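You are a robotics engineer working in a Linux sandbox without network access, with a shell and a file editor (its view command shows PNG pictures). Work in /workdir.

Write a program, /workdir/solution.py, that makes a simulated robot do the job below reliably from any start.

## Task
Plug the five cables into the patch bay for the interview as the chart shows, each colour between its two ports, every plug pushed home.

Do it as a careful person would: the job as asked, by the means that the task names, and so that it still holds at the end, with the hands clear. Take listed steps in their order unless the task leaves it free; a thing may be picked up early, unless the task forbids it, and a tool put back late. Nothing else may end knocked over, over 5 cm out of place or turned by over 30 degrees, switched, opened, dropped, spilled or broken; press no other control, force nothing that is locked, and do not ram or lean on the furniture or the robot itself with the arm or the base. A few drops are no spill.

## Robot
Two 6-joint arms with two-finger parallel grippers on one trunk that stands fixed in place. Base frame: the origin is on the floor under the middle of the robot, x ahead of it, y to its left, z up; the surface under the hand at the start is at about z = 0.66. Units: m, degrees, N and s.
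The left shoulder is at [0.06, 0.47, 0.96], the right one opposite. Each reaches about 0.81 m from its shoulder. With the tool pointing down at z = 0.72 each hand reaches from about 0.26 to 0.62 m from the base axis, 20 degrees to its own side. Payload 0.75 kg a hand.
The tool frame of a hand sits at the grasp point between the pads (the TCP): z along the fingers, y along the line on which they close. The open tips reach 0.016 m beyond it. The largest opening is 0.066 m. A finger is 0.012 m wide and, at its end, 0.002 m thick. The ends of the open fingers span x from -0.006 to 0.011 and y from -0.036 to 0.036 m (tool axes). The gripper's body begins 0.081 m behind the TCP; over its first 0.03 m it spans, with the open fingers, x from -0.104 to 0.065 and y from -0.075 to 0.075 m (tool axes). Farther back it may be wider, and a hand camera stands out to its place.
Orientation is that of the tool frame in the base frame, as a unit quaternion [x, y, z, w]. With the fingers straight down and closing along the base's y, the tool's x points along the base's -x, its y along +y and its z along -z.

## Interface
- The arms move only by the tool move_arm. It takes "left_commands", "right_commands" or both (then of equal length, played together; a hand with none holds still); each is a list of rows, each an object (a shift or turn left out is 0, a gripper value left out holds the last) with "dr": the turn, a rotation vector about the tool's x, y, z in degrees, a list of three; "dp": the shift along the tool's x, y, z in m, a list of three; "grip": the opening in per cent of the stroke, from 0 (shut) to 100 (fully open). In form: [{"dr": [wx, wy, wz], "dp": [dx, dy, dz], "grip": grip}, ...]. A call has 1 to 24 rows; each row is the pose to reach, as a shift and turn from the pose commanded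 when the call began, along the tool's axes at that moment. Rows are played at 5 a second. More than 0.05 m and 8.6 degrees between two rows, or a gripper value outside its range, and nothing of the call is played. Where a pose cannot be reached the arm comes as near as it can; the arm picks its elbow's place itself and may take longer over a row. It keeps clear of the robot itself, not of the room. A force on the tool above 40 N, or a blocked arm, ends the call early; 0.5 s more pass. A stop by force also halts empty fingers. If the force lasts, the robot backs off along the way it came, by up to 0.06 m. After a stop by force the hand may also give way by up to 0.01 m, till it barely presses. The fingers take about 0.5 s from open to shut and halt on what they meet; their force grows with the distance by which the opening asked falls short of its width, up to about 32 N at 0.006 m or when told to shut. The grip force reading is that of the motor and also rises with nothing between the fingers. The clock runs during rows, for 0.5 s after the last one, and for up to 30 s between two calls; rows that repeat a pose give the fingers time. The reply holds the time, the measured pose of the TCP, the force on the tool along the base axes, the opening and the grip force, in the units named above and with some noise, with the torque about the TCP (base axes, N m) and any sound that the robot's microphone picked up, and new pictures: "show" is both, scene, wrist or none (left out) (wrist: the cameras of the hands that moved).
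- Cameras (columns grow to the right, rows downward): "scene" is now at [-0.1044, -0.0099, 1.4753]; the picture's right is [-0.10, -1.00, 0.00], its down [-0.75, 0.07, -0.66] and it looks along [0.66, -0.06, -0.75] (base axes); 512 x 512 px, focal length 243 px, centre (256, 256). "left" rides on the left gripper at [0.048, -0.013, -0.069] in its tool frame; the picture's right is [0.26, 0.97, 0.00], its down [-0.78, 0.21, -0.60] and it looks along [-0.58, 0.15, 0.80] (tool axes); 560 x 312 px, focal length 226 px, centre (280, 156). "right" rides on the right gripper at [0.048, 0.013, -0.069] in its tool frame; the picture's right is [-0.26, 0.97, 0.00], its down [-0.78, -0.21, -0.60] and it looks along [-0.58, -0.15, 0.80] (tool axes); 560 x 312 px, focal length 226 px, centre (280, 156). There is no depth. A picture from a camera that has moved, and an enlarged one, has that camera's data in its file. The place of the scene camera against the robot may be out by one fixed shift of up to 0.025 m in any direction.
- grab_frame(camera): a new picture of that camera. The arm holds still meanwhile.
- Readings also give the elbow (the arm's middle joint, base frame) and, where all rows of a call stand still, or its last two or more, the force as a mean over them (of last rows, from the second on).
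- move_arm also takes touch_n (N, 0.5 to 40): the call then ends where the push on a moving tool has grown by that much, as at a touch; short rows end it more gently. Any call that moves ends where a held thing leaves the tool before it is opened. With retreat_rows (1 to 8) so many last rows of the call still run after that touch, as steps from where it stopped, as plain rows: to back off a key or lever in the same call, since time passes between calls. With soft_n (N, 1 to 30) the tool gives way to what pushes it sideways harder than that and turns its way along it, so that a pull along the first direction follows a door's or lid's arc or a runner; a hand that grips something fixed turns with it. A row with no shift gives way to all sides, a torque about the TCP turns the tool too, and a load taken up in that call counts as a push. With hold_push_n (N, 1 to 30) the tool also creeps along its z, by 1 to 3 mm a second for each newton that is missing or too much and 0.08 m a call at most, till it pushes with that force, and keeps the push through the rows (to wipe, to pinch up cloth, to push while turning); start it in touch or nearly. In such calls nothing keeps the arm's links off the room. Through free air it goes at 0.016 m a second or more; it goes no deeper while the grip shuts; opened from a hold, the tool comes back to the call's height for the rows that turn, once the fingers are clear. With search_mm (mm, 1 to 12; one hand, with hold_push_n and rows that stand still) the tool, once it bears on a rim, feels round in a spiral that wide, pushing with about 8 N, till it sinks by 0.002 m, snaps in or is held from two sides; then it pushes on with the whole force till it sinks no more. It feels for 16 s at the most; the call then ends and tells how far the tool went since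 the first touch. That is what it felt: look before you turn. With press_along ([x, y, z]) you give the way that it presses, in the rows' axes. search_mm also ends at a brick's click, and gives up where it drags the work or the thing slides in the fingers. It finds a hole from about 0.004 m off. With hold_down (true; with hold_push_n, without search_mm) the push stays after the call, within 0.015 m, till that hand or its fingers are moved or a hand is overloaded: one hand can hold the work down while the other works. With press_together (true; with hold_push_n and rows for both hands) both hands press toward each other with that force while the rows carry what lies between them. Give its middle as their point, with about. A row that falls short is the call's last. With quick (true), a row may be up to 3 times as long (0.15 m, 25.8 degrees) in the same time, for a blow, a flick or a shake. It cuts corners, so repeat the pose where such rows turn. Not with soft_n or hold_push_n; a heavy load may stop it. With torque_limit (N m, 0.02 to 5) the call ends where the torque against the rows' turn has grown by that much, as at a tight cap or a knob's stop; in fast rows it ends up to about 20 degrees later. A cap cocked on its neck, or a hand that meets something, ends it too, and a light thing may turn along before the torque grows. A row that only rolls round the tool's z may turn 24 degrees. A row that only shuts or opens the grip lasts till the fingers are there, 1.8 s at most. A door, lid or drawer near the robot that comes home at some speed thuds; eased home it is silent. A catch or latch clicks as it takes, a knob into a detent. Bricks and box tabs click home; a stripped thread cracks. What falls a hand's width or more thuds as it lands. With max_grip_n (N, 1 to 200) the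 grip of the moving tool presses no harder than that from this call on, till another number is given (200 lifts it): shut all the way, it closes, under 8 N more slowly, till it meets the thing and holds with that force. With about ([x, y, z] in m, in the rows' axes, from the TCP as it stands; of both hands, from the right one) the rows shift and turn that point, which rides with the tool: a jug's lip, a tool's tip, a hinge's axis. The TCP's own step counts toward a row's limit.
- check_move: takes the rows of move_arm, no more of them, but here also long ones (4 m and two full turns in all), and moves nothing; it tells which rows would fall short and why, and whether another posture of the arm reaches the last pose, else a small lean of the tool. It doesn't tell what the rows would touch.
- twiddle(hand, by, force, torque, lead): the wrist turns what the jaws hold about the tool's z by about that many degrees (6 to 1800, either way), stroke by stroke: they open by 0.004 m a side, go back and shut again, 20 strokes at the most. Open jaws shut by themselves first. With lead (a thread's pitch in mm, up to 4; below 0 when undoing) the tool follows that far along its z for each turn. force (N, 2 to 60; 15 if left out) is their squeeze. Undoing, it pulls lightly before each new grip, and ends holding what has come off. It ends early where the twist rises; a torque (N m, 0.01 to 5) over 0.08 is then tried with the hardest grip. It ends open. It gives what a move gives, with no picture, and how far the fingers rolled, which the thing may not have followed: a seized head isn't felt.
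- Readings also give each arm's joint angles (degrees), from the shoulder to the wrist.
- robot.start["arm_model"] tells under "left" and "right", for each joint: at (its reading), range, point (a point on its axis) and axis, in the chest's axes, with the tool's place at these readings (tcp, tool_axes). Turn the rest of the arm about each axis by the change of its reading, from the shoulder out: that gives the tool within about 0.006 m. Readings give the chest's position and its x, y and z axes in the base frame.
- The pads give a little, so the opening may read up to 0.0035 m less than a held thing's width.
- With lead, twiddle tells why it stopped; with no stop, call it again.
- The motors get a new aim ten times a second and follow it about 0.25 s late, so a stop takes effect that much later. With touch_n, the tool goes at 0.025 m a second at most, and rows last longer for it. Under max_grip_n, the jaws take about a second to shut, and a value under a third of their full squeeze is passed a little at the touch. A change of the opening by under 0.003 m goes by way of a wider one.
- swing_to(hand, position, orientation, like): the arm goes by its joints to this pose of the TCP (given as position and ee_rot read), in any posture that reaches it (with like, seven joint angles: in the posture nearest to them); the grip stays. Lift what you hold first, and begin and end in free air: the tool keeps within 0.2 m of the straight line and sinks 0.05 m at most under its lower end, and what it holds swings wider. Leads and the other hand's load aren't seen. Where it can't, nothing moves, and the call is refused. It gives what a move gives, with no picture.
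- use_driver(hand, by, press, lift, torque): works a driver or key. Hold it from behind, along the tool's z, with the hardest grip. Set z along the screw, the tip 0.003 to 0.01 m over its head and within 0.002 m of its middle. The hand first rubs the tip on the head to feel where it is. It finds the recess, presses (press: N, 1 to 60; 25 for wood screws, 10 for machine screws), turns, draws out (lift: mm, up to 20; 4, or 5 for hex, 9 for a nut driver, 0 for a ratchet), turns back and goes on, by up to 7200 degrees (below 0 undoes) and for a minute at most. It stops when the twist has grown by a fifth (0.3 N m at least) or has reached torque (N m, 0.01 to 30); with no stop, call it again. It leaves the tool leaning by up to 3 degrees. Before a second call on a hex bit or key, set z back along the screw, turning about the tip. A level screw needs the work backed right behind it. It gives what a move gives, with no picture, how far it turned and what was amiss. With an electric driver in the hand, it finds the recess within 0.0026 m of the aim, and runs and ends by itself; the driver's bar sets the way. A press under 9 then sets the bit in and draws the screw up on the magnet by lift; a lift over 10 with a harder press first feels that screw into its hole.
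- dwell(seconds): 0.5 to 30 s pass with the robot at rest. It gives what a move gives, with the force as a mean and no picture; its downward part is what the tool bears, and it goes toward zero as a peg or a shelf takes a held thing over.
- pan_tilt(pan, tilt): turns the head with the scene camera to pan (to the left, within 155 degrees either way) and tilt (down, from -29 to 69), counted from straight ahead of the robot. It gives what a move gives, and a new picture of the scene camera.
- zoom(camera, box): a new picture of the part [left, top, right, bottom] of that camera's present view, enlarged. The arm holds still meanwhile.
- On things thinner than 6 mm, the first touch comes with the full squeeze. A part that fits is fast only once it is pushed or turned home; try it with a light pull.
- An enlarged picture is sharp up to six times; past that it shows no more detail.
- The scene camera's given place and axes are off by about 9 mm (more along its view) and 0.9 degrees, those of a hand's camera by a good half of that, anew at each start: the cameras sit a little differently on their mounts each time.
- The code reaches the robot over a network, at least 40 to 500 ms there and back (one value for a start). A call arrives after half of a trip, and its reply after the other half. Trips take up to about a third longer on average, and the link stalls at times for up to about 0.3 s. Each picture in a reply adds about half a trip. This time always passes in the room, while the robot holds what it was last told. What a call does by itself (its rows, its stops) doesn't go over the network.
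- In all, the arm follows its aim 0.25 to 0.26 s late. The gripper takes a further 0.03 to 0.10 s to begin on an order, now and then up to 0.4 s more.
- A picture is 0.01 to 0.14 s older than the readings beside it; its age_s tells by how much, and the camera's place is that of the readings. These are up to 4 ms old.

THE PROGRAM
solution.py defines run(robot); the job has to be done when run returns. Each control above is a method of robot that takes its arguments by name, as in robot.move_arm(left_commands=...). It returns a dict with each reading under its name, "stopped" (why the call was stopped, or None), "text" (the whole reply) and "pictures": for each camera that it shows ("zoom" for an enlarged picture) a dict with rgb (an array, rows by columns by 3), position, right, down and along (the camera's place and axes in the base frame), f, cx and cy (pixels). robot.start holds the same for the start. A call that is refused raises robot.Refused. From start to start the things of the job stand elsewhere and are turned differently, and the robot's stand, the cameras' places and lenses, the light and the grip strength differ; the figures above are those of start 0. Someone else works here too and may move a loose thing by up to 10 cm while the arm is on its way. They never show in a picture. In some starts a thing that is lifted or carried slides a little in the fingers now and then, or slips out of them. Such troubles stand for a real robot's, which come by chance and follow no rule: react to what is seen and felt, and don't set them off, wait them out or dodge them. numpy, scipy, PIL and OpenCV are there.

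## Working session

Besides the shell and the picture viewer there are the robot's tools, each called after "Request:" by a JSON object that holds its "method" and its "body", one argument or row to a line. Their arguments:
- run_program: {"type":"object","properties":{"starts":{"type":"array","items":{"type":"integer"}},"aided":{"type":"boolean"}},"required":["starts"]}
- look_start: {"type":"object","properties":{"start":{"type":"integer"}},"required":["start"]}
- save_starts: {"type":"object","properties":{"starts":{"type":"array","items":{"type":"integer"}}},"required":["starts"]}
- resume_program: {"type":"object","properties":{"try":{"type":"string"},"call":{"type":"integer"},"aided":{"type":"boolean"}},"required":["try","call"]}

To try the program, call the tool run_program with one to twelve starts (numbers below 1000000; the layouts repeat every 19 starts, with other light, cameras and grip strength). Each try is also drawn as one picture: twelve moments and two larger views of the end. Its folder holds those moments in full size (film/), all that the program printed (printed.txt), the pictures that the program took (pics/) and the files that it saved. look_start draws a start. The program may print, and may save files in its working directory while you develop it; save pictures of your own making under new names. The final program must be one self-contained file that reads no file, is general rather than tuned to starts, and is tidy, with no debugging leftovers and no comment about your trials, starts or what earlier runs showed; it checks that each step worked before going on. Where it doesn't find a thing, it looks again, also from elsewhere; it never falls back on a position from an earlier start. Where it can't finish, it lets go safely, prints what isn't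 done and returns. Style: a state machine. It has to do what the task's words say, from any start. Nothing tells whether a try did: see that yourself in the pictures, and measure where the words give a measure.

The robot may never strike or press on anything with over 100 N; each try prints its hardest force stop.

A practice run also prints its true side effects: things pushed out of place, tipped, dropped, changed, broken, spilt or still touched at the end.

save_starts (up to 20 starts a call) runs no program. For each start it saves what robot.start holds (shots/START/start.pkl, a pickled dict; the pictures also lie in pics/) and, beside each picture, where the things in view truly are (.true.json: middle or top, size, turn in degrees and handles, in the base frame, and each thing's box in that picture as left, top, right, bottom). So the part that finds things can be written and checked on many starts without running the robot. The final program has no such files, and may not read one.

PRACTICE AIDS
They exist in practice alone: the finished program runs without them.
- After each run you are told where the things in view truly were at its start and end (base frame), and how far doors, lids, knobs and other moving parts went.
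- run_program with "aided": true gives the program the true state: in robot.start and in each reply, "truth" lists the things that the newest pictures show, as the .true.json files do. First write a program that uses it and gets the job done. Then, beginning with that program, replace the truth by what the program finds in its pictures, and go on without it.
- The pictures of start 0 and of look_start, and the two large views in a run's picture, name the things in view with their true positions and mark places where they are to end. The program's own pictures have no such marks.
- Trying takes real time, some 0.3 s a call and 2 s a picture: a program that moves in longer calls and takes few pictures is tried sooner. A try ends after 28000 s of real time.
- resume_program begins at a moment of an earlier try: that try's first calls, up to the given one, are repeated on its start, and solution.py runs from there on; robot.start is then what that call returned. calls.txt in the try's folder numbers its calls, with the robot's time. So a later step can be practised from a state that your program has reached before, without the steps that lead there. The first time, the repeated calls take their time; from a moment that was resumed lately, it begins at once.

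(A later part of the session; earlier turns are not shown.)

```bash
cd /workdir && wc -l src/*.py && cat build.sh && cat src/d_port.py
```

```text
  230 src/a_arm.py
  486 src/b_see.py
  206 src/c_hand.py
  137 src/d_port.py
   45 src/e1.py
   74 src/e2.py
   39 src/e3.py
   13 src/e4.py
   18 src/e5.py
   79 src/e_chart.py
  432 src/f_job.py
   37 src/x_dev.py
 1796 total
cd /workdir/src; cat a_arm.py b_see.py c_hand.py d_port.py $(ls e_chart.py 2>/dev/null) f_job.py x_dev.py > ../solution.py; python -m py_compile ../solution.py


# ---------------------------------------------------------------- plugging in

def port_roll(hand, index, lean):
    """The least roll toward its own side with which the hand can push a plug into the port, or None."""
    bay, port = hand.room.bay, hand.room.port(index)
    for roll in -hand.sign * np.array([0, 10, 18, 25]):
        R = bay.R @ attitude(0, roll, lean)
        postures = [hand.kin.postures(port + bay.R @ place, R) for place in ([-0.01, 0, 0.008], [-0.08, 0, 0.008])]
        if all(found and found[0][2] > np.radians(42) and abs(found[0][4]) > np.radians(14) for found in postures):
            return roll
    return None


class Docking:
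    """Brings a hand to a port. The hand's readings are some degrees off, so its camera relates it to the bay."""

    DEPTH = PIN_TIP - SEATED

    def __init__(self, hand, index, roll):
        self.hand, self.index, self.roll = hand, index, roll
        self.ways = hand.room.bay.R
        self.anchor = self.place = self.seen_axes = None

    def note(self, bay):
        hand = self.hand
        self.anchor, self.place, self.seen_axes = hand.p, (hand.p - bay.p) @ bay.R, bay.R

    def hand_place(self):
        """The tool's place in the bay's frame."""
        return self.place + (self.hand.p - self.anchor) @ self.ways

    def seen_at(self, point):
        """Where the hand's camera would now see a point of the bay's frame."""
        return self.hand.p + self.seen_axes @ (point - self.hand_place())

    def tip(self):
        """The plug's tip from the port, and the plug's axis, in the bay's frame."""
        hand = self.hand
        axes = self.seen_axes.T @ hand.R
        return self.hand_place() + axes @ (hand.centre + PIN_TIP * hand.axis) - port_place(self.index), axes @ hand.axis

    def pose(self, tip):
        """The reading at which the plug points into the bay with its tip there."""
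        place, axes = self.hand.carrying(port_place(self.index) + tip - PIN_TIP * X, np.eye(3), self.roll)
        return self.anchor + self.ways @ (place - self.place), self.seen_axes @ axes

    def covered(self, view):
        """Where the fingers and the plug between them cover the picture."""
        hand, mask = self.hand, view.finger_mask()
        return mask | plug_mask(view, hand.p + hand.R @ hand.centre, hand.R @ hand.axis) if hand.holds() else mask

    def survey(self, lean):
        """Finds the bay from above, a little toward its middle, where the ports can be told apart; returns its place."""
        hand, room = self.hand, self.hand.room
        for ahead, share, height in ((-0.095, 0.7, 0.12), (-0.125, 0.45, 0.115), (-0.065, 0.45, 0.145), (-0.11, 1.0, 0.14)):
            place = [ahead, share * port_place(self.index)[1], height]
            hand.travel(room.bay.p + self.ways @ place, self.ways @ attitude(0, self.roll, lean))
            view = hand.look()
            prior, pivot = Fit.guess(hand.p, self.ways, 0.016, 4.5), (hand.p - room.bay.p) @ self.ways
            bay = search_bay(view, prior, self.covered(view), room.filled, 50, (16, 12, 10, 8, 6, 4, 3, 2), pivot)
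            trace(hand, "bay", (bay.p - room.bay.p) * 1000, np.degrees(rotvec(bay.R)), bay.met.sum(), bay.met.mean(), bay.margin)
            if bay.met.sum() > 150 and bay.met.mean() > 0.5 and bay.margin > 40:
                self.note(bay)
                return hand.p - self.ways @ self.place
        raise Trouble("the %s camera does not find the bay" % hand.side)

    def follow(self, view, shift, twist):
        """Takes the bay's pose anew from a picture."""
        hand, covered = self.hand, self.covered(view)
        for index in hand.room.filled:
            covered |= plug_mask(view, self.seen_at(port_place(index) - SEATED * X), self.seen_axes[:, 0])
        port = self.seen_at(port_place(self.index))
        prior = Fit.guess(port, self.seen_axes, shift, twist)
        reaches = np.maximum(1.5, view.scale(port) * np.array([2 * shift, 1.4 * shift, shift, 0.0012, 0.0008, 0.0005]))
        outline = bay_outline(view, covered, port_place(self.index), hand.room.filled)
        seen = max((fit_edges(view, bay_image(view), outline, prior, reaches, 0.8, start) for start in prior.scatter(12)),
                   key=lambda fit: fit.met.sum())
        trace(hand, "follow", (seen.p - port) * 1000, np.degrees(rotvec(seen.R @ prior.R.T)), seen.met.sum(), seen.met.mean())
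        if seen.met.sum() < 10 or seen.met.mean() < 0.35:
            return False
        self.note(Fit(seen.p - seen.R @ port_place(self.index), seen.R, seen.doubt))
        return True

    def come_down(self, colour):
        hand = self.hand
        hand.travel(*self.pose(np.array([-0.03, 0, 0.045])), hand.q)
        if not self.follow(hand.look(), 0.005, 1.2):
            raise Trouble("the bay is not where it was")
        hand.settle(*self.pose(-0.018 * X), 0.002, 2, step=0.012)
        self.follow(hand.look(), 0.002, 0.4)
        self.follow(hand.see_held(colour), 0.001, 0.2)
        hand.steer(*self.pose(-0.01 * X), step=0.004)

    def line_up(self, colour):
        """Nudges the hand till the camera shows the tip right before the hole."""
        hand = self.hand
        for _ in range(4):
            for _ in range(6):
                hand.steer(*self.pose(-0.0045 * X), step=0.004)
                trace(hand, "creep", self.tip()[0] * 1000)
                if norm(self.tip()[0][1:]) < 0.0009:
                    break
            seen = self.follow(hand.see_held(colour), 0.001, 0.2)
            tip, axis = self.tip()
            trace(hand, "lined", tip * 1000, np.degrees(axis[1:]), seen, port=(colour, self.index))
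            if norm(tip[1:]) < 0.0014 and norm(axis[1:]) < 0.045:
                return
        raise Trouble("the %s plug does not line up with its port" % colour)

    def push(self):
        """Pushes the plug along the hole with a growing force, but not so hard that the bay would slide.

        Returns how deep the tip went and whether the plug was heard to snap home.
        """
        hand, force, stalls = self.hand, 0.0, 0
        depth = self.tip()[0][0]
        for _ in range(30):
            goal = X * np.clip(depth + 0.003, 0.001, self.DEPTH + 0.002)
            p, R = hand.command_for(*self.pose(goal), force * self.ways[:, 0])
            poses = hand.steps_to(p, R, 0.003)
            if stalls and 0.006 < depth < self.DEPTH:
                poses += [(p + self.ways @ way, R) for way in (0.003 * Y, 0.005 * Z, -0.003 * Y, -0.005 * Z, 0 * Z)]
            whole = hand.play(poses)
            before, depth = depth, self.tip()[0][0]
            trace(hand, "push", force, self.tip()[0] * 1000, hand.force, hand.reply.get("heard", ""))
            snapped = "snap" in str(hand.reply.get("heard", "")) and depth > self.DEPTH - 0.006
            stalls = stalls + 1 if depth - before < 0.0012 else 0
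            limit = 3 if depth < 0.005 else 10
            if snapped or not whole or depth > self.DEPTH + 0.004 or (stalls > 2 and force >= limit):
                break
            if stalls:
                force = min(force + 2, limit)
        if whole:
            hand.play(hand.steps_to(*hand.command_for(hand.p, hand.R), 0.004))
        return depth, snapped
```

```bash
cd /workdir && cat src/a_arm.py
```

```text
from collections import Counter
from contextlib import suppress

import numpy as np
import cv2
from PIL import Image, ImageDraw, ImageFont
from scipy import ndimage, optimize
from scipy.spatial.transform import Rotation

X, Y, Z = np.eye(3)
DOWN = np.diag([-1.0, 1.0, -1.0])


def turn(axis, degrees):
    return Rotation.from_rotvec(np.radians(degrees) * np.asarray(axis, float)).as_matrix()


def rotvec(matrix):
    return Rotation.from_matrix(matrix).as_rotvec()


def rotmat(vector):
    return Rotation.from_rotvec(vector).as_matrix()


def unit(vector):
    return vector / np.linalg.norm(vector, axis=-1, keepdims=True)


def norm(vector):
    return float(np.linalg.norm(vector))


def attitude(yaw=0.0, roll=0.0, lean=0.0):
    """Tool axes for a plug that points along yaw, the fingers leaning toward its tip."""
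    return turn(Z, yaw) @ turn(X, roll) @ turn(Y, -lean) @ DOWN


class Trouble(Exception):
    """A step did not work out."""


class Kinematics:
    """Forward and inverse kinematics of one arm's six moving joints."""

    JOINTS = [0, 1, 3, 4, 5, 6]

    def __init__(self, start, side):
        model, chest = start["arm_model"][side], np.array(start["chest position"])
        self.home = np.radians(model["at"])[self.JOINTS]
        self.limits = np.radians(model["range"])[self.JOINTS]
        self.points = np.array(model["point"])[self.JOINTS] + chest
        self.axes = unit(np.array(model["axis"])[self.JOINTS])
        self.tcp = np.array(model["tcp"]) + chest
        self.tool = Rotation.from_matrix(np.array(model["tool_axes"]).T).as_matrix()

    def forward(self, q):
        """Position, axes and Jacobian of the tool."""
        R, t, axes, points = np.eye(3), np.zeros(3), [], []
        for axis, point, step in zip(self.axes, self.points, rotmat(self.axes * (q - self.home)[:, None])):
            axes.append(R @ axis)
            points.append(R @ point + t)
            R, t = R @ step, R @ (point - step @ point) + t
        p, axes = R @ self.tcp + t, np.array(axes)
        return p, R @ self.tool, np.vstack([np.cross(axes, p - np.array(points)).T, axes.T])

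    def inverse(self, p, R, q, calm=0.0):
        """The joint angles next to q that reach the pose, or None.

        With calm, a nearly straight wrist gives up a little of the turn rather than spin the forearm.
        """
        first, forearm = q[3], np.eye(6)[3] * calm
        scale = np.array([10, 10, 10, 1, 1, 1, 1])
        for _ in range(50):
            here, axes, J = self.forward(q)
            error = scale * np.r_[p - here, rotvec(R @ axes.T), calm * (first - q[3])]
            J = scale[:, None] * np.vstack([J, forearm])
            step = np.linalg.solve(J.T @ J + 1e-6 * np.eye(6), J.T @ error)
            if np.abs(step).max() < 1e-4:
                return q if norm(p - here) < 0.001 else None
            q = q + step * min(1.0, 0.5 / np.abs(step).max())
        return None

    def postures(self, p, R):
        """The postures that reach the pose with some room left at every joint."""
        for wrist in (1.0, -1.0, 0.4):
            q = self.inverse(p, R, np.r_[self.home[:3], 0.0, wrist, 0.0], calm=0.02)
            if q is not None and 0.35 < q[2] < np.pi:
                break
        else:
            return []
        found = []
        for twin in (q, q * [1, 1, 1, 1, -1, 1] + [0, 0, 0, np.pi, 0, np.pi]):
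            twin = (twin + np.pi) % (2 * np.pi) - np.pi
            if np.all((twin > self.limits[:, 0] + 0.03) & (twin < self.limits[:, 1] - 0.03)):
                found.append(twin)
        return found


class Arm:
    """One arm: its readings, the pose that it was last told, and its moves."""

    STIFFNESS = np.array([60.0, 150, 150, 25, 60, 8])
    # Friction and sag: how far a joint's command has to lead, either way, before the joint follows.
    SLACK = np.radians([[-0.12, -2.0, -0.82, -0.22, -0.24, -0.12], [0.12, -0.28, 0.08, 0.18, 0.2, 0.12]])

    def __init__(self, robot, side):
        self.robot, self.side = robot, side
        self.sign = 1 if side == "left" else -1
        self.kin = Kinematics(robot.start, side)
        self.learnt = np.zeros((2, 6))
        self.read(robot.start)
        self.aim, self.aim_axes = self.p.copy(), self.R.copy()

    def read(self, reply):
        self.reply = reply
        self.p = np.array(reply[self.side + "_position"])
        self.R = Rotation.from_quat(reply[self.side + "_ee_rot"]).as_matrix()
        self.q = np.radians(reply[self.side + "_joint angles"])[Kinematics.JOINTS]
        self.force = np.array(reply[self.side + "_ft_force"])
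        self.width = reply[self.side + "_grip_width"]

    def take_reply(self, reply, p, R):
        """Notes where a call left the arm; tells whether it ran to its end."""
        self.read(reply)
        whole = not reply["stopped"] and "out of reach" not in reply["text"]
        self.aim, self.aim_axes = (p, R) if whole else (self.p.copy(), self.R.copy())
        trace(self, "stop", reply["stopped"] or "out of reach") if not whole else None
        if "left the tool" in (reply["stopped"] or ""):
            raise Trouble("the plug slipped out of the fingers")
        return whole

    def play(self, poses, grip=None, **options):
        """Sends the poses as rows."""
        for first in range(0, len(poses), 24):
            part = poses[first:first + 24]
            rows = [{"dp": (self.aim_axes.T @ (p - self.aim)).tolist(),
                     "dr": np.degrees(rotvec(self.aim_axes.T @ R)).tolist()} for p, R in part]
            if grip is not None:
                rows[0]["grip"] = float(np.clip(100 * grip / 0.066, 0, 100))
            if not self.take_reply(self.robot.move_arm(**{self.side + "_commands": rows}, **options), *part[-1]):
                return False
        return True

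    def steps_to(self, p, R, step):
        twist = rotvec(R @ self.aim_axes.T)
        count = int(max(1, np.ceil(norm(p - self.aim) / step), np.ceil(np.degrees(norm(twist)) / 5)))
        return [(self.aim + (p - self.aim) * k / count, rotmat(twist * k / count) @ self.aim_axes)
                for k in range(1, count + 1)]

    def shift(self, offset, step=0.02, **options):
        return self.play(self.steps_to(self.aim + offset, self.aim_axes, step), **options)

    def set_grip(self, width):
        return self.play([(self.aim, self.aim_axes)], grip=width)

    def rise(self, height):
        """Lifts the hand with the wrist as it is, which keeps a nearly straight wrist from spinning."""
        q, poses = self.q.copy(), []
        p0, R0, _ = self.kin.forward(q)
        count = int(np.ceil(height / 0.012))
        for _ in range(count):
            q[:3] += np.linalg.lstsq(self.kin.forward(q)[2][:3, :3], Z * height / count, rcond=0.05)[0]
            p, R, _ = self.kin.forward(q)
            poses.append((self.aim + p - p0, R @ R0.T @ self.aim_axes))
        return self.play(poses)

    def postures(self, p, R, flip_cost=0.0):
        """The postures for the pose, the handiest first."""
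        cost = lambda q: np.abs(q - self.q)[3:].sum() + 1.5 * abs(q[3]) + flip_cost * (q[4] * self.q[4] < 0)
        return sorted(self.kin.postures(p, R), key=cost)

    def swing(self, p, R, q):
        """Goes by the joints to the pose, in the posture q."""
        reply = self.robot.swing_to(hand=self.side, position=p.tolist(), like=np.degrees(np.insert(q, 2, 0)).tolist(),
                                    orientation=Rotation.from_matrix(R).as_quat().tolist())
        self.learnt[:] = 0
        return self.take_reply(reply, p, R)

    def can_glide(self, q):
        """Whether the wrist stays bent all the way to that posture."""
        return q[4] * self.q[4] > 0 and min(abs(q[4]), abs(self.q[4])) > np.radians(11)

    def glide(self, p, R, q):
        """Goes to the pose in rows along which all joints turn evenly."""
        poses = [self.kin.forward(between)[:2] for between in np.linspace(self.q, q, 21)]
        length = max(max(norm(b[0] - a[0]) / 0.028, np.degrees(norm(rotvec(b[1] @ a[1].T))) / 6) for a, b in zip(poses, poses[1:]))
        count = int(np.ceil(max(20 * length, np.degrees(np.abs(q - self.q).max()) / 8, 2)))
        self.learnt[:] = 0
        return self.play([self.kin.forward(between)[:2] for between in np.linspace(self.q, q, count + 1)[1:-1]] + [(p, R)])

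    def joints_to(self, J, p, R):
        """The small change of the joints that takes the tool from its reading to the pose."""
        scale = np.array([10, 10, 10, 1, 1, 1])
        J = scale[:, None] * J
        return np.linalg.solve(J.T @ J + 3e-4 * np.eye(6), J.T @ (scale * np.r_[p - self.p, rotvec(R @ self.R.T)]))

    def slack(self):
        """The joints' slack; that of the shoulder grows with the reach."""
        reach = norm((self.p - self.kin.points[0])[:2])
        return self.SLACK * [1, reach / 0.5, 1, 1, 1, 1] + self.learnt

    def command_for(self, p, R, push=np.zeros(3)):
        """The command that takes up each joint's slack and brings the reading to the pose, or pushes that hard."""
        J = self.kin.forward(self.q)[2]
        wanted, lead = self.joints_to(J, p, R), self.joints_to(J, self.aim, self.aim_axes)
        give = J[:3].T @ push / self.STIFFNESS
        move = J @ (np.clip(lead - give + 12 * wanted, *self.slack()) + give)
        return p + move[:3], rotmat(move[3:]) @ R

    def steer(self, p, R, step=0.01, **options):
        """One move through free air toward the pose; the slack is learnt from how the joints follow."""
        before = self.q
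        if not self.play(self.steps_to(*self.command_for(p, R), step), **options):
            return False
        lead, moved = self.joints_to(self.kin.forward(self.q)[2], self.aim, self.aim_axes), self.q - before
        beyond, ways = lead - self.slack(), np.array([[-1], [1]])
        told = (ways * moved > np.radians(0.25)) | (ways * beyond > 0)
        self.learnt = np.clip(self.learnt + 0.3 * told * beyond, -0.01, 0.01)
        return True

    def settle(self, p, R, within, tries=3, **options):
        """Steers till the reading is that near to the pose."""
        for _ in range(tries):
            if not self.steer(p, R, **options):
                return False
            trace(self, "settle", (self.p - p) * 1000, np.degrees(rotvec(self.R @ R.T)))
            if norm(self.p - p) < within and norm(rotvec(self.R @ R.T)) < 12 * within:
                break
        return True
```

```bash
cd /workdir && cat src/b_see.py
```

```text
# ---------------------------------------------------------------- pictures and edge fitting

FINGER_TIP, FINGER_HALF, FINGER_THICK = 0.016, 0.005, 0.002
FINGER_FLARE, FINGER_WEDGE, FINGER_SLOPE = 0.2, 0.42, 0.08
# Cross-sections of a finger's blade and knuckle: height along the tool, half width, inner and outer face.
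FINGER_PARTS = (((0.016, 0.005, 0.0, 0.002), (-0.045, 0.0175, 0.005, 0.028)),
                ((-0.036, 0.015, 0.008, 0.038), (-0.050, 0.015, 0.008, 0.055)))


class View:
    """A picture with its camera."""

    def __init__(self, picture, shift=0.0, hand=None):
        self.rgb = np.asarray(picture["rgb"], np.float32)[..., :3]
        self.origin = np.array(picture["position"], float) + shift
        self.hand = hand
        axes = np.array([picture["right"], picture["down"], picture["along"]], float).T
        self.axes = Rotation.from_matrix(axes).as_matrix()
        self.f = float(picture["f"])
        self.centre = np.array([picture["cx"], picture["cy"]], float) - 0.5
        self.size = np.array(self.rgb.shape[1::-1])
        self.hsv = cv2.split(cv2.cvtColor(cv2.GaussianBlur(self.rgb, (0, 0), 0.7), cv2.COLOR_RGB2HSV))

    def local(self, points):
        return (points - self.origin) @ self.axes

    def project(self, points):
        local = self.local(points)
        return self.centre + self.f * local[..., :2] / np.maximum(local[..., 2:], 1e-3)

    def ray(self, pixels):
        flat = (np.asarray(pixels, float) - self.centre) / self.f
        return unit(np.concatenate([flat, np.ones_like(flat[..., :1])], axis=-1) @ self.axes.T)

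    def on_level(self, pixels, height):
        ray = self.ray(pixels)
        return self.origin + ray * (height - self.origin[2]) / np.minimum(ray[..., 2:], -1e-3)

    def holds(self, pixels, margin=0.0):
        return np.all((pixels >= margin) & (pixels <= self.size - 1 - margin), axis=-1)

    def box_round(self, point, times):
        """The part of the picture round the point that a zoom enlarges so many times."""
        half = self.size / 2 / times
        middle = np.clip(self.project(point), half, self.size - half)
        return [int(edge) for edge in np.r_[middle - half, middle + half]]

    def scale(self, points):
        """Pixels to a metre at the points."""
        return self.f / np.maximum(self.local(points)[..., 2], 0.03)

    def finger_mask(self, sides=(-1, 1), margin=0.001):
        """Where the fingers of the camera's own hand cover the picture."""
        mask = np.zeros(self.rgb.shape[:2], np.uint8)
        if self.hand is not None:
            p, R, width = self.hand
            for side in sides:
                for part in FINGER_PARTS:
                    corners = [(x * half, side * (width / 2 + y), z)
                               for z, half, inner, outer in part for x in (-1, 1) for y in (inner, outer)]
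                    pixels = self.project(np.array(corners) @ R.T + p)
                    cv2.fillConvexPoly(mask, cv2.convexHull(np.rint(pixels).astype(np.int32)), 1)
        grow = 2 * int(round(margin * self.f / 0.09)) + 1
        return cv2.dilate(mask, cv2.getStructuringElement(cv2.MORPH_ELLIPSE, (grow, grow))) > 0

    def shows(self, points, covered):
        """Which points lie in the picture and outside the mask."""
        pixels = self.project(points)
        column, row = np.clip(np.rint(pixels), 0, self.size - 1).astype(int).T
        return self.holds(pixels, 2) & (self.local(points)[:, 2] > 0.02) & ~covered[row, column]


def sample(image, pixels):
    pixels = np.asarray(pixels, np.float32)
    return cv2.remap(image, pixels[..., 0], pixels[..., 1], cv2.INTER_LINEAR, borderMode=cv2.BORDER_REPLICATE)


def find_edges(image, pixels, normals, reach):
    """Along each normal: the offset, in pixels, of the best edge, and its steepness.

    In a grey image an edge is a fall in brightness, in a colour image any change.
    """
    steps = np.arange(-np.ceil(reach) - 1.5, np.ceil(reach) + 1.6, 0.5)
    line = pixels[:, None] + steps[:, None] * normals[:, None]
    across = normals[:, None, ::-1] * [1, -1]
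    left, middle, right = (sample(image, line + side * across) for side in (-1.0, 0.0, 1.0))
    profile = (left + middle + right) / 3
    fall, skew = profile[:, :-2] - profile[:, 2:], (left - right)[:, 1:-1]
    if image.ndim == 3:
        fall, skew = np.linalg.norm(fall, axis=2), np.linalg.norm(skew, axis=2)
    fall, steps = fall - 0.5 * np.abs(skew), steps[1:-1]
    peaks = (fall[:, 1:-1] >= fall[:, :-2]) & (fall[:, 1:-1] >= fall[:, 2:])
    best = 1 + np.argmax(peaks * fall[:, 1:-1] * np.exp(-(steps[1:-1] / reach) ** 2), axis=1)
    rows = np.arange(len(pixels))
    before, peak, after = (fall[rows, best + k] for k in (-1, 0, 1))
    fine = 0.25 * (before - after) / np.minimum(before - 2 * peak + after, -1e-6)
    return steps[best] + np.clip(fine, -0.25, 0.25), peak * peaks[rows, best - 1]


class Fit:
    """A model's pose, how well it is known (covariance), and how well each point of its outline met an edge."""

    def __init__(self, p, R, doubt, met=np.zeros(1)):
        self.p, self.R, self.doubt, self.met = p, R, doubt, met

    @classmethod
    def guess(cls, p, R, shift, twist, axes=np.eye(3)):
        """A pose that may be off by shift (m) and twist (degrees) along the axes."""
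        spread = np.kron(np.eye(2), axes) * np.r_[np.ones(3) * shift, np.ones(3) * np.radians(twist)]
        return cls(np.asarray(p, float), R, spread @ spread.T)

    def scatter(self, count):
        """This pose and others that are as likely."""
        steps = np.random.default_rng(0).multivariate_normal(np.zeros(6), self.doubt, count - 1)
        return [self] + [Fit(self.p + step[:3], rotmat(step[3:]) @ self.R, self.doubt) for step in steps]


def fit_edges(view, image, outline, prior, reaches, contrast, start=None):
    """Moves a rigid model till its outline lies on the picture's edges.

    outline(p, R) gives points on the edges, their tangents, and directions toward the darker side.
    """
    p, R = (start or prior).p, (start or prior).R
    known = np.linalg.inv(prior.doubt)
    for reach in reaches:
        points, tangents, outward = outline(p, R)
        if len(points) < 8:
            return Fit(prior.p, prior.R, prior.doubt)
        pixels = view.project(points)
        along = unit(view.project(points + 1e-4 * tangents) - pixels + 1e-12)
        normals = along[:, ::-1] * [1, -1]
        normals *= np.where(np.sum(normals * (view.project(points + 1e-4 * outward) - pixels), 1) < 0, -1, 1)[:, None]
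        offsets, steepness = find_edges(image, pixels, normals, reach)
        local = view.local(points)
        local[:, 2] = np.maximum(local[:, 2], 0.02)
        strong = view.holds(pixels, 2) * np.clip(2 * steepness / contrast - 1, 0, 1)
        slope = np.c_[normals, -np.sum(normals * local[:, :2], 1) / local[:, 2]] * view.f / local[:, 2:]
        slope = slope @ view.axes.T
        J = np.c_[slope, np.cross(points - p, slope)]
        drift = np.r_[p - prior.p, rotvec(R @ prior.R.T)]
        step = np.zeros(6)
        for width in (reach, 0.6 * reach, 0.4 * reach):
            met = strong * np.clip(1 - ((offsets - J @ step) / max(width, 1.5)) ** 2, 0, 1) ** 2
            scaled = J * (met / (0.5 * reach) ** 2)[:, None]
            information = scaled.T @ J + known
            step = np.linalg.solve(information, scaled.T @ offsets - known @ drift)
        p, R = p + step[:3], rotmat(step[3:]) @ R
    return Fit(p, R, np.linalg.inv(information), met)


def rigid(points, tangents, outward):
    return lambda p, R: (points @ R.T + p, tangents @ R.T, outward @ R.T)


def fit_fingertips(view):
    """How far the camera sits from where the view has it (tool axes), and how well the fingertips fit."""
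    p, R, width = view.hand
    parts = []
    for side in (-1, 1):
        corner = np.array([FINGER_HALF, side * width / 2, FINGER_TIP])
        for start, way, length, bright in (
                (corner, -X, 2 * FINGER_HALF, Z - 0.3 * side * Y),
                (corner + side * FINGER_THICK * Y, unit(np.array([FINGER_FLARE, side * FINGER_WEDGE, -1])), 0.02, X),
                (corner - 2 * FINGER_HALF * X, unit(np.array([-FINGER_FLARE, side * FINGER_SLOPE, -1])), 0.02, -side * Y)):
            parts += [(start + way * k, way, -bright) for k in np.arange(0.001, length - 0.0005, 0.001)]
    outline = rigid(*(np.array(column) for column in zip(*parts)))
    image = np.log(view.rgb.max(2) + 20)
    prior = Fit.guess(p, R, 0.007, 0.01)
    fits = [fit_edges(view, image, outline, prior, (20, 12, 8, 5, 3, 2, 1.5), 0.15, start) for start in prior.scatter(8)]
    best = max(fits, key=lambda fit: fit.met.mean())
    return R.T @ (p - best.p), best.met.mean()


# ---------------------------------------------------------------- the patch bay

# The bay's frame lies amid the row of ports, x into the bay, z up.
PORT_COUNT, PORT_PITCH, PORT_HEIGHT = 12, 0.036, 0.045
RING_RADIUS, HOLE_RADIUS = 0.00875, 0.00375
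BAY_WIDTH, BAY_DEPTH, BAY_TOP = 0.46, 0.16, 0.043
STRIP_END, STRIP_GAP, STRIP_LOW, STRIP_HIGH = 0.2163, 0.001, 0.0102, 0.038
DESK = 0.66


def port_place(index):
    return Y * PORT_PITCH * ((PORT_COUNT - 1) / 2 - index)


def bay_edges():
    """Points, tangents and dark sides of the rings and the label strips."""
    parts = []

    def straight(a, b, dark, spacing):
        a, b = np.array(a, float), np.array(b, float)
        count = int(norm(b - a) / spacing)
        parts.extend((a + (b - a) * (k + 0.5) / count, unit(b - a), dark) for k in range(count))

    for index in range(PORT_COUNT):
        for radius, count, sign in ((RING_RADIUS, 24, 1), (HOLE_RADIUS, 8, -1)):
            for angle in np.arange(count) * 2 * np.pi / count:
                spoke = np.array([0, np.cos(angle), np.sin(angle)])
                parts.append((port_place(index) + radius * spoke, np.cross(X, spoke), sign * spoke))
    straight((0, -STRIP_END, STRIP_LOW), (0, STRIP_END, STRIP_LOW), -Z, 0.004)
    straight((0, -STRIP_END, STRIP_HIGH), (0, STRIP_END, STRIP_HIGH), Z, 0.004)
    for side in (-1, 1):
        straight((0, side * STRIP_END, STRIP_LOW), (0, side * STRIP_END, STRIP_HIGH), side * Y, 0.002)
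        straight((0, side * STRIP_GAP, STRIP_LOW), (0, side * STRIP_GAP, STRIP_HIGH), -side * Y, 0.002)
    return [np.array(column) for column in zip(*parts)]


BAY_EDGES = bay_edges()


def bay_image(view):
    return np.sqrt(view.rgb.min(2) + 5)


def bay_outline(view, covered, pivot, filled):
    """The bay's edges about the pivot, less the rings of the filled ports and what the mask hides."""
    bare = np.ones(len(BAY_EDGES[0]), bool)
    for index in filled:
        bare &= np.linalg.norm(BAY_EDGES[0] - port_place(index), axis=1) > RING_RADIUS + 1e-4

    def outline(p, R):
        points, tangents, outward = rigid(BAY_EDGES[0] - pivot, *BAY_EDGES[1:])(p, R)
        free = bare & view.shows(points, covered)
        return points[free], tangents[free], outward[free]
    return outline


def bay_score(view, covered, pivot, fit):
    """Edges that are met count for a fit; those missed, and label strips of the wrong colour, against it."""
    strips = np.array([(0, y, z) for y in np.arange(-0.213, 0.214, 0.002) for z in (0.0125, 0.036)])
    points = (strips - pivot) @ fit.R.T + fit.p
    free, wrong = view.shows(points, covered), 0
    if free.any():
        blueness = np.log(sample(view.rgb + 10, view.project(points[free])[None])[0]) @ [-1, 0, 1]
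        cream, blue = np.percentile(blueness, (5, 95))
        if blue - cream > 0.2:
            wrong = np.sum((blueness > (cream + blue) / 2) != (strips[free, 1] < 0))
    return fit.met.sum() - 0.5 * (1 - fit.met).sum() - wrong


def likely_bays(view, prior, covered, pivot, count):
    """Those of many poses like the prior that put the label strips on bright pixels and the case on dark ones."""
    along = np.linspace(-0.2, 0.2, 21)
    bands = ((0, 0.013, 1), (0, 0.035, 1), (0.012, BAY_TOP, 1), (0, -0.014, -1), (0, -0.024, -1), (0.045, BAY_TOP, -1))
    points = np.array([(x, y, z) for x, z, _ in bands for y in along]) - pivot
    signs = np.repeat([sign for _, _, sign in bands], len(along))
    light = bay_image(view)
    light = np.clip((light - (light[~covered].min() + light.max()) / 2) / (0.15 * np.ptp(light)), -1, 1) * ~covered
    steps = np.random.default_rng(0).multivariate_normal(np.zeros(6), prior.doubt, 8000)
    axes = rotmat(steps[:, 3:]) @ prior.R
    pixels = view.project(prior.p + steps[:, None, :3] + points @ axes.transpose(0, 2, 1))
    scores = (sample(cv2.GaussianBlur(light, (0, 0), 2.5), pixels) * view.holds(pixels)) @ signs
    return [prior] + [Fit(prior.p + steps[k, :3], axes[k], prior.doubt) for k in np.argsort(-scores)[:count]]


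def search_bay(view, prior, covered, filled, tries, reaches, pivot=np.zeros(3)):
    """The bay near the prior, which gives the place of the pivot, a point of the bay's frame.

    The row of ports repeats, so shifts by whole ports are tried too; margin tells how much better the best one fits.
    """
    image, outline = bay_image(view), bay_outline(view, covered, pivot, filled)
    best = max((fit_edges(view, image, outline, prior, reaches, 0.8, start)
                for start in likely_bays(view, prior, covered, pivot, tries)), key=lambda fit: fit.met.sum())
    shifted = []
    for ports in range(-4, 5):
        start = Fit(best.p + ports * PORT_PITCH * best.R[:, 1], best.R, prior.doubt)
        shifted.append(fit_edges(view, image, outline, start, reaches[-3:], 0.8))
    scores = [bay_score(view, covered, pivot, fit) for fit in shifted]
    best = shifted[np.argmax(scores)]
    best.p, best.margin = best.p - best.R @ pivot, max(scores) - sorted(scores)[-2]
    return best


def spot_bay(view):
    """Rough poses of the bay on the desk: where a bright strip lies over a dark band, between dark ends."""
    along = np.linspace(-0.2, 0.2, 15)
    bright = [(0, y, z) for y in along for z in (0.015, 0.033)]
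    dark = [(x, y, z) for y in along for x, z in ((0, -0.015), (0.075, BAY_TOP), (0.145, BAY_TOP))]
    ends = [(x, side * 0.222, BAY_TOP) for side in (-1, 1) for x in (0.04, 0.07, 0.1, 0.13, 0.15)]
    image = np.sqrt(cv2.GaussianBlur(view.rgb.max(2), (0, 0), 1.5))
    places = np.stack(np.meshgrid(np.arange(0.30, 0.66, 0.004), np.arange(-0.3, 0.3, 0.008), DESK + PORT_HEIGHT), -1)
    places, found = places.reshape(-1, 3), []
    for yaw in np.arange(-24, 25, 2):
        R = turn(Z, yaw)
        level = lambda points: sample(image, view.project(places[:, None] + np.array(points) @ R.T)).mean(1)
        score = 2 * level(bright) - 1.5 * level(dark) - 0.5 * level(ends)
        found.append((score.max(), places[score.argmax()], R))
    return max(found, key=lambda entry: entry[0])[1:]


# ---------------------------------------------------------------- plugs

# A plug's frame lies amid its barrel, x toward the tip.
BARREL_RADIUS, BARREL_END, PIN_RADIUS, PIN_END, PIN_TIP = 0.00745, 0.0141, 0.00315, 0.0438, 0.045
SEATED, FILL = 0.015, 0.72
RELIEF = ((-0.016, 0.005), (-0.019, 0.0047), (-0.022, 0.0043), (-0.025, 0.004))
# For each colour: its hue, how far that may stray, and a mix of red, green and blue in which it stands out.
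COLOURS = {"red": (0, 14, (1, -2, 1)), "yellow": (49, 11, (-1, 2, -1)), "green": (125, 35, (-1, 2, -1)),
           "blue": (220, 20, (-1.4, 0, 1.4)), "purple": (272, 22, (1, -2, 1))}


def frame_along(axis):
    side = unit(np.cross(Z + 0.01 * Y, axis))
    return np.column_stack([axis, side, np.cross(axis, side)])


def cylinder_outline(eye, radius, first, last, count):
    """Points, tangents and outer sides of the outline of a cylinder along x, seen from eye."""
    toward = unit(eye * [0, 1, 1] + 1e-9)
    aside = np.cross(X, toward)
    graze = np.arccos(np.clip(radius / (eye @ toward + 1e-9), 0, 1))
    spokes = lambda angles: np.outer(np.cos(angles), toward) + np.outer(np.sin(angles), aside)
    parts = []
    for side, end in ((-1, first), (1, last)):
        spoke = spokes(np.full(count, side * graze))
        stations = np.linspace(first + 0.0015, last - 0.0015, count)[:, None] * X
        parts.append((stations + radius * spoke, np.tile(X, (count, 1)), spoke))
        facing = side * (eye[0] - end) > 0
        spoke = spokes(np.linspace(graze, 2 * np.pi - graze, count) if facing else np.linspace(-graze, graze, count))
        parts.append((end * X + radius * spoke, np.cross(X, spoke), spoke + side * X))
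    return [np.vstack(column) for column in zip(*parts)]


def plug_outline(view, covered, with_pin):
    """The outline of a plug, less what the plug itself or the mask hides."""
    def outline(p, R):
        eye = (view.origin - p) @ R
        parts = [cylinder_outline(eye, BARREL_RADIUS, -BARREL_END, BARREL_END, 24)]
        discs = list(RELIEF)
        if with_pin:
            pin = cylinder_outline(eye, PIN_RADIUS, BARREL_END, PIN_END, 16)
            parts.append([column[pin[0][:, 0] > BARREL_END + 0.001] for column in pin])
            discs.append((BARREL_END - 1e-5, BARREL_RADIUS + 0.0004))
        points, tangents, outward = (np.vstack(column) for column in zip(*parts))
        free = view.shows(points @ R.T + p, covered)
        for station, radius in discs:
            share = (station - eye[0]) / (points[:, 0] - eye[0] + 1e-9)
            passing = np.linalg.norm((eye + share[:, None] * (points - eye))[:, 1:], axis=1)
            free &= ~((share > 0) & (share < 0.99) & (passing < radius))
        return points[free] @ R.T + p, tangents[free] @ R.T, outward[free] @ R.T
    return outline


def plug_mask(view, centre, axis):
    """Where a plug covers the picture."""
    mask, R = np.zeros(view.rgb.shape[:2], np.uint8), frame_along(axis)
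    for radius, first, last in ((BARREL_RADIUS + 0.0006, -0.025, BARREL_END), (PIN_RADIUS + 0.0006, 0.0, PIN_END)):
        points = cylinder_outline((view.origin - centre) @ R, radius, first, last, 12)[0]
        cv2.fillConvexPoly(mask, cv2.convexHull(np.rint(view.project(points @ R.T + centre)).astype(np.int32)), 1)
    return mask > 0


def colour_image(view, colour):
    return view.rgb @ np.array(COLOURS[colour][2], np.float32)


def colour_mask(view, colour):
    hue, saturation, value = view.hsv
    middle, stray, _ = COLOURS[colour]
    least = 0.45 if colour in ("red", "yellow") else 0.25
    return (np.abs((hue - middle + 180) % 360 - 180) < stray) & (saturation > least) & (value > 30)


def bridged_mask(view, colour, scale):
    """The pixels of that colour, and those of other cables where they cross it."""
    painted = colour_mask(view, colour)
    others = ndimage.binary_dilation(np.any([colour_mask(view, other) for other in COLOURS if other != colour], axis=0), iterations=2)
    size = 2 * int(0.005 * scale) + 1
    closed = cv2.morphologyEx(painted.astype(np.uint8), cv2.MORPH_CLOSE, cv2.getStructuringElement(cv2.MORPH_ELLIPSE, (size, size)))
    return painted | (others & (closed > 0))


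def barrel_fill(view, painted, fit, covered):
    """The share of the barrel's picture that has the plug's colour."""
    axis = fit.R[:, 0]
    across = unit(np.cross(axis, fit.p - view.origin))
    points = np.array([fit.p + x * axis + y * across for x in np.linspace(-0.009, 0.012, 8) for y in np.linspace(-0.0052, 0.0052, 5)])
    points = points[view.shows(points, covered)]
    return sample(painted.astype(np.float32), view.project(points[None])).mean() if len(points) > 12 else 0.0


def fit_plug(view, colour, prior, covered, tries):
    """The plug of that colour, close by and near the prior pose: first by its colour, then by all its edges."""
    scale = view.scale(prior.p)
    reaches = np.maximum(2.0, scale * np.array([4, 3, 2, 1.5, 1, 0.6]) / 1000)
    image, outline = cv2.GaussianBlur(colour_image(view, colour), (0, 0), 1), plug_outline(view, covered, False)
    fits = [fit_edges(view, image, outline, prior, reaches, 5, start) for start in prior.scatter(tries)]
    rough = max(fits, key=lambda fit: fit.met.sum())
    reaches = np.maximum(1.5, scale * np.array([1, 0.8, 0.6, 0.4, 0.3]) / 1000)
    fine = fit_edges(view, np.sqrt(view.rgb + 5), plug_outline(view, covered, True), prior, reaches, 0.6, rough)
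    fine.coloured, fine.fill = rough.met.sum(), barrel_fill(view, bridged_mask(view, colour, scale), fine, covered)
    return fine


def point_to_tip(view, colour, fit):
    """Turns the fit round if its tip lies at the end with the black sleeve and the cable."""
    mask, light = colour_mask(view, colour).astype(np.float32), np.log(view.rgb.max(2) + 10)

    def rear_signs(axis):
        def patch(image, stations, radius):
            offsets = [k * radius * fit.R[:, 1] for k in (-1, 0, 1)]
            return sample(image, view.project(fit.p + np.array(stations)[:, None, None] * axis + offsets))
        sleeve = patch(light, (0.018, 0.02, 0.022, 0.024), 0.0012).mean(1).min()
        return 1.5 * patch(mask, (0.029, 0.033, 0.037, 0.041), 0.0025).max(1).mean() - sleeve

    fit.sureness = rear_signs(-fit.R[:, 0]) - rear_signs(fit.R[:, 0])
    if fit.sureness < 0:
        fit.R, fit.sureness = frame_along(-fit.R[:, 0]), -fit.sureness
    return fit


def resting_places(view, pixels, bay):
    """Where the middle of a plug would lie that shows at these pixels: on the desk, a tray or the bay's top."""
    high = view.on_level(pixels, bay.p[2] + BAY_TOP + BARREL_RADIUS)
    local = (high - bay.p) @ bay.R
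    on_top = (np.abs(local[..., 0] - BAY_DEPTH / 2) < BAY_DEPTH / 2) & (np.abs(local[..., 1]) < BAY_WIDTH / 2)
    return np.where(on_top[..., None], high, view.on_level(pixels, DESK + 0.011))


def spot_plugs(view, colour, covered, bay):
    """The plugs of that colour that lie about."""
    places = resting_places(view, np.stack(np.meshgrid(np.arange(view.size[0]), np.arange(view.size[1])), -1), bay)
    scale = view.scale(places)
    on_desk = (np.abs(places[..., 0] - 0.42) < 0.3) & (np.abs(places[..., 1]) < 0.72) & ~covered
    if not np.any(on_desk & colour_mask(view, colour)):
        return []
    painted = bridged_mask(view, colour, np.median(scale[on_desk & colour_mask(view, colour)]))
    thickness = ndimage.distance_transform_edt(painted & on_desk) / scale
    labels, count = ndimage.label((thickness > 0.0042) & (thickness * scale > 1.9))
    image, outline, found = colour_image(view, colour), plug_outline(view, covered, False), []
    for row, column in ndimage.center_of_mass(thickness ** 4, labels, range(1, count + 1)):
        reaches = np.maximum(2.0, scale[int(row), int(column)] * np.array([6, 4, 3, 2, 1.5, 1]) / 1000)
        centre = resting_places(view, [column, row], bay)
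        priors = [Fit.guess(centre, turn(Z, yaw), (0.008, 0.008, 0.006), (1, 5, 20), turn(Z, yaw)) for yaw in range(0, 180, 20)]
        fit = max((fit_edges(view, image, outline, prior, reaches, 12) for prior in priors), key=lambda fit: fit.met.sum())
        fit.fill = barrel_fill(view, painted, fit, covered)
        if fit.met.sum() > 30 and fit.fill > FILL and all(norm(fit.p - other.p) > 0.012 for other in found):
            found.append(point_to_tip(view, colour, fit))
    return found


def spot_offered(view, colour, guess, covered):
    """The plug that the other hand holds out some way from the guess, or None; its width tells how far it is."""
    thickness = ndimage.distance_transform_edt(colour_mask(view, colour) & ~covered)
    labels, count = ndimage.label(thickness > 0.6 * BARREL_RADIUS * view.scale(guess.p))
    found = []
    for label in range(1, count + 1):
        ray = view.ray(ndimage.center_of_mass(thickness ** 4, labels, label)[::-1])
        distance = view.f * BARREL_RADIUS / thickness[labels == label].max() / (ray @ view.axes[:, 2])
        prior = Fit.guess(view.origin + distance * ray, guess.R, (0.08 * distance, 0.003, 0.003), 8, frame_along(ray))
        fit = fit_plug(view, colour, prior, covered, 30)
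        trace(None, "offered", (fit.p - guess.p) * 1000, np.degrees(fit.R[:, 0] - guess.R[:, 0]), fit.coloured, fit.fill)
        if fit.coloured > 30 and fit.fill > FILL and norm(fit.p - guess.p) < 0.07:
            found.append(fit)
    return min(found, key=lambda fit: norm(fit.p - guess.p), default=None)


def plug_gap(view, bay, index, colour):
    """How far the plug of that colour stands out of the port, or None if there is none."""
    axis, covered = bay.R[:, 0], view.finger_mask()
    seat = bay.p + bay.R @ port_place(index) - SEATED * axis
    image, outline = colour_image(view, colour), plug_outline(view, covered, False)
    priors = [Fit.guess(seat - gap * axis, bay.R, (0.004, 0.0006, 0.0003), (0.5, 1, 1.5), bay.R) for gap in np.arange(0, 0.025, 0.004)]
    fit = max((fit_edges(view, image, outline, prior, (4, 3, 2, 1.5), 12) for prior in priors), key=lambda fit: fit.met.sum())
    fill = barrel_fill(view, colour_mask(view, colour), fit, covered)
    trace(None, "gap", index, colour, (seat - fit.p) @ bay.R * 1000, fit.met.sum(), fill)
    return (seat - fit.p) @ axis if fit.met.sum() > 25 and fill > 0.5 else None


def wood_mask(view):
    hue, saturation, value = view.hsv
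    return ndimage.binary_opening((hue > 15) & (hue < 38) & (saturation > 0.33) & (value > 40), np.ones((3, 3)))


def find_wall(view, bay):
    """How far ahead the wall stands: where the wooden desk top ends beside the bay."""
    places = view.on_level(np.argwhere(wood_mask(view))[:, ::-1], DESK)
    aside = np.abs(places[:, 1] - bay.p[1])
    places = places[(aside > BAY_WIDTH / 2 + 0.03) & (np.abs(places[:, 1]) < 0.55) & (places[:, 0] < 0.85)]
    bands = np.rint(places[:, 1] / 0.04)
    ends = [places[bands == band, 0].max() for band in np.unique(bands)]
    return max(np.median(ends) if ends else 0.0, bay.p[0] + BAY_DEPTH)
```

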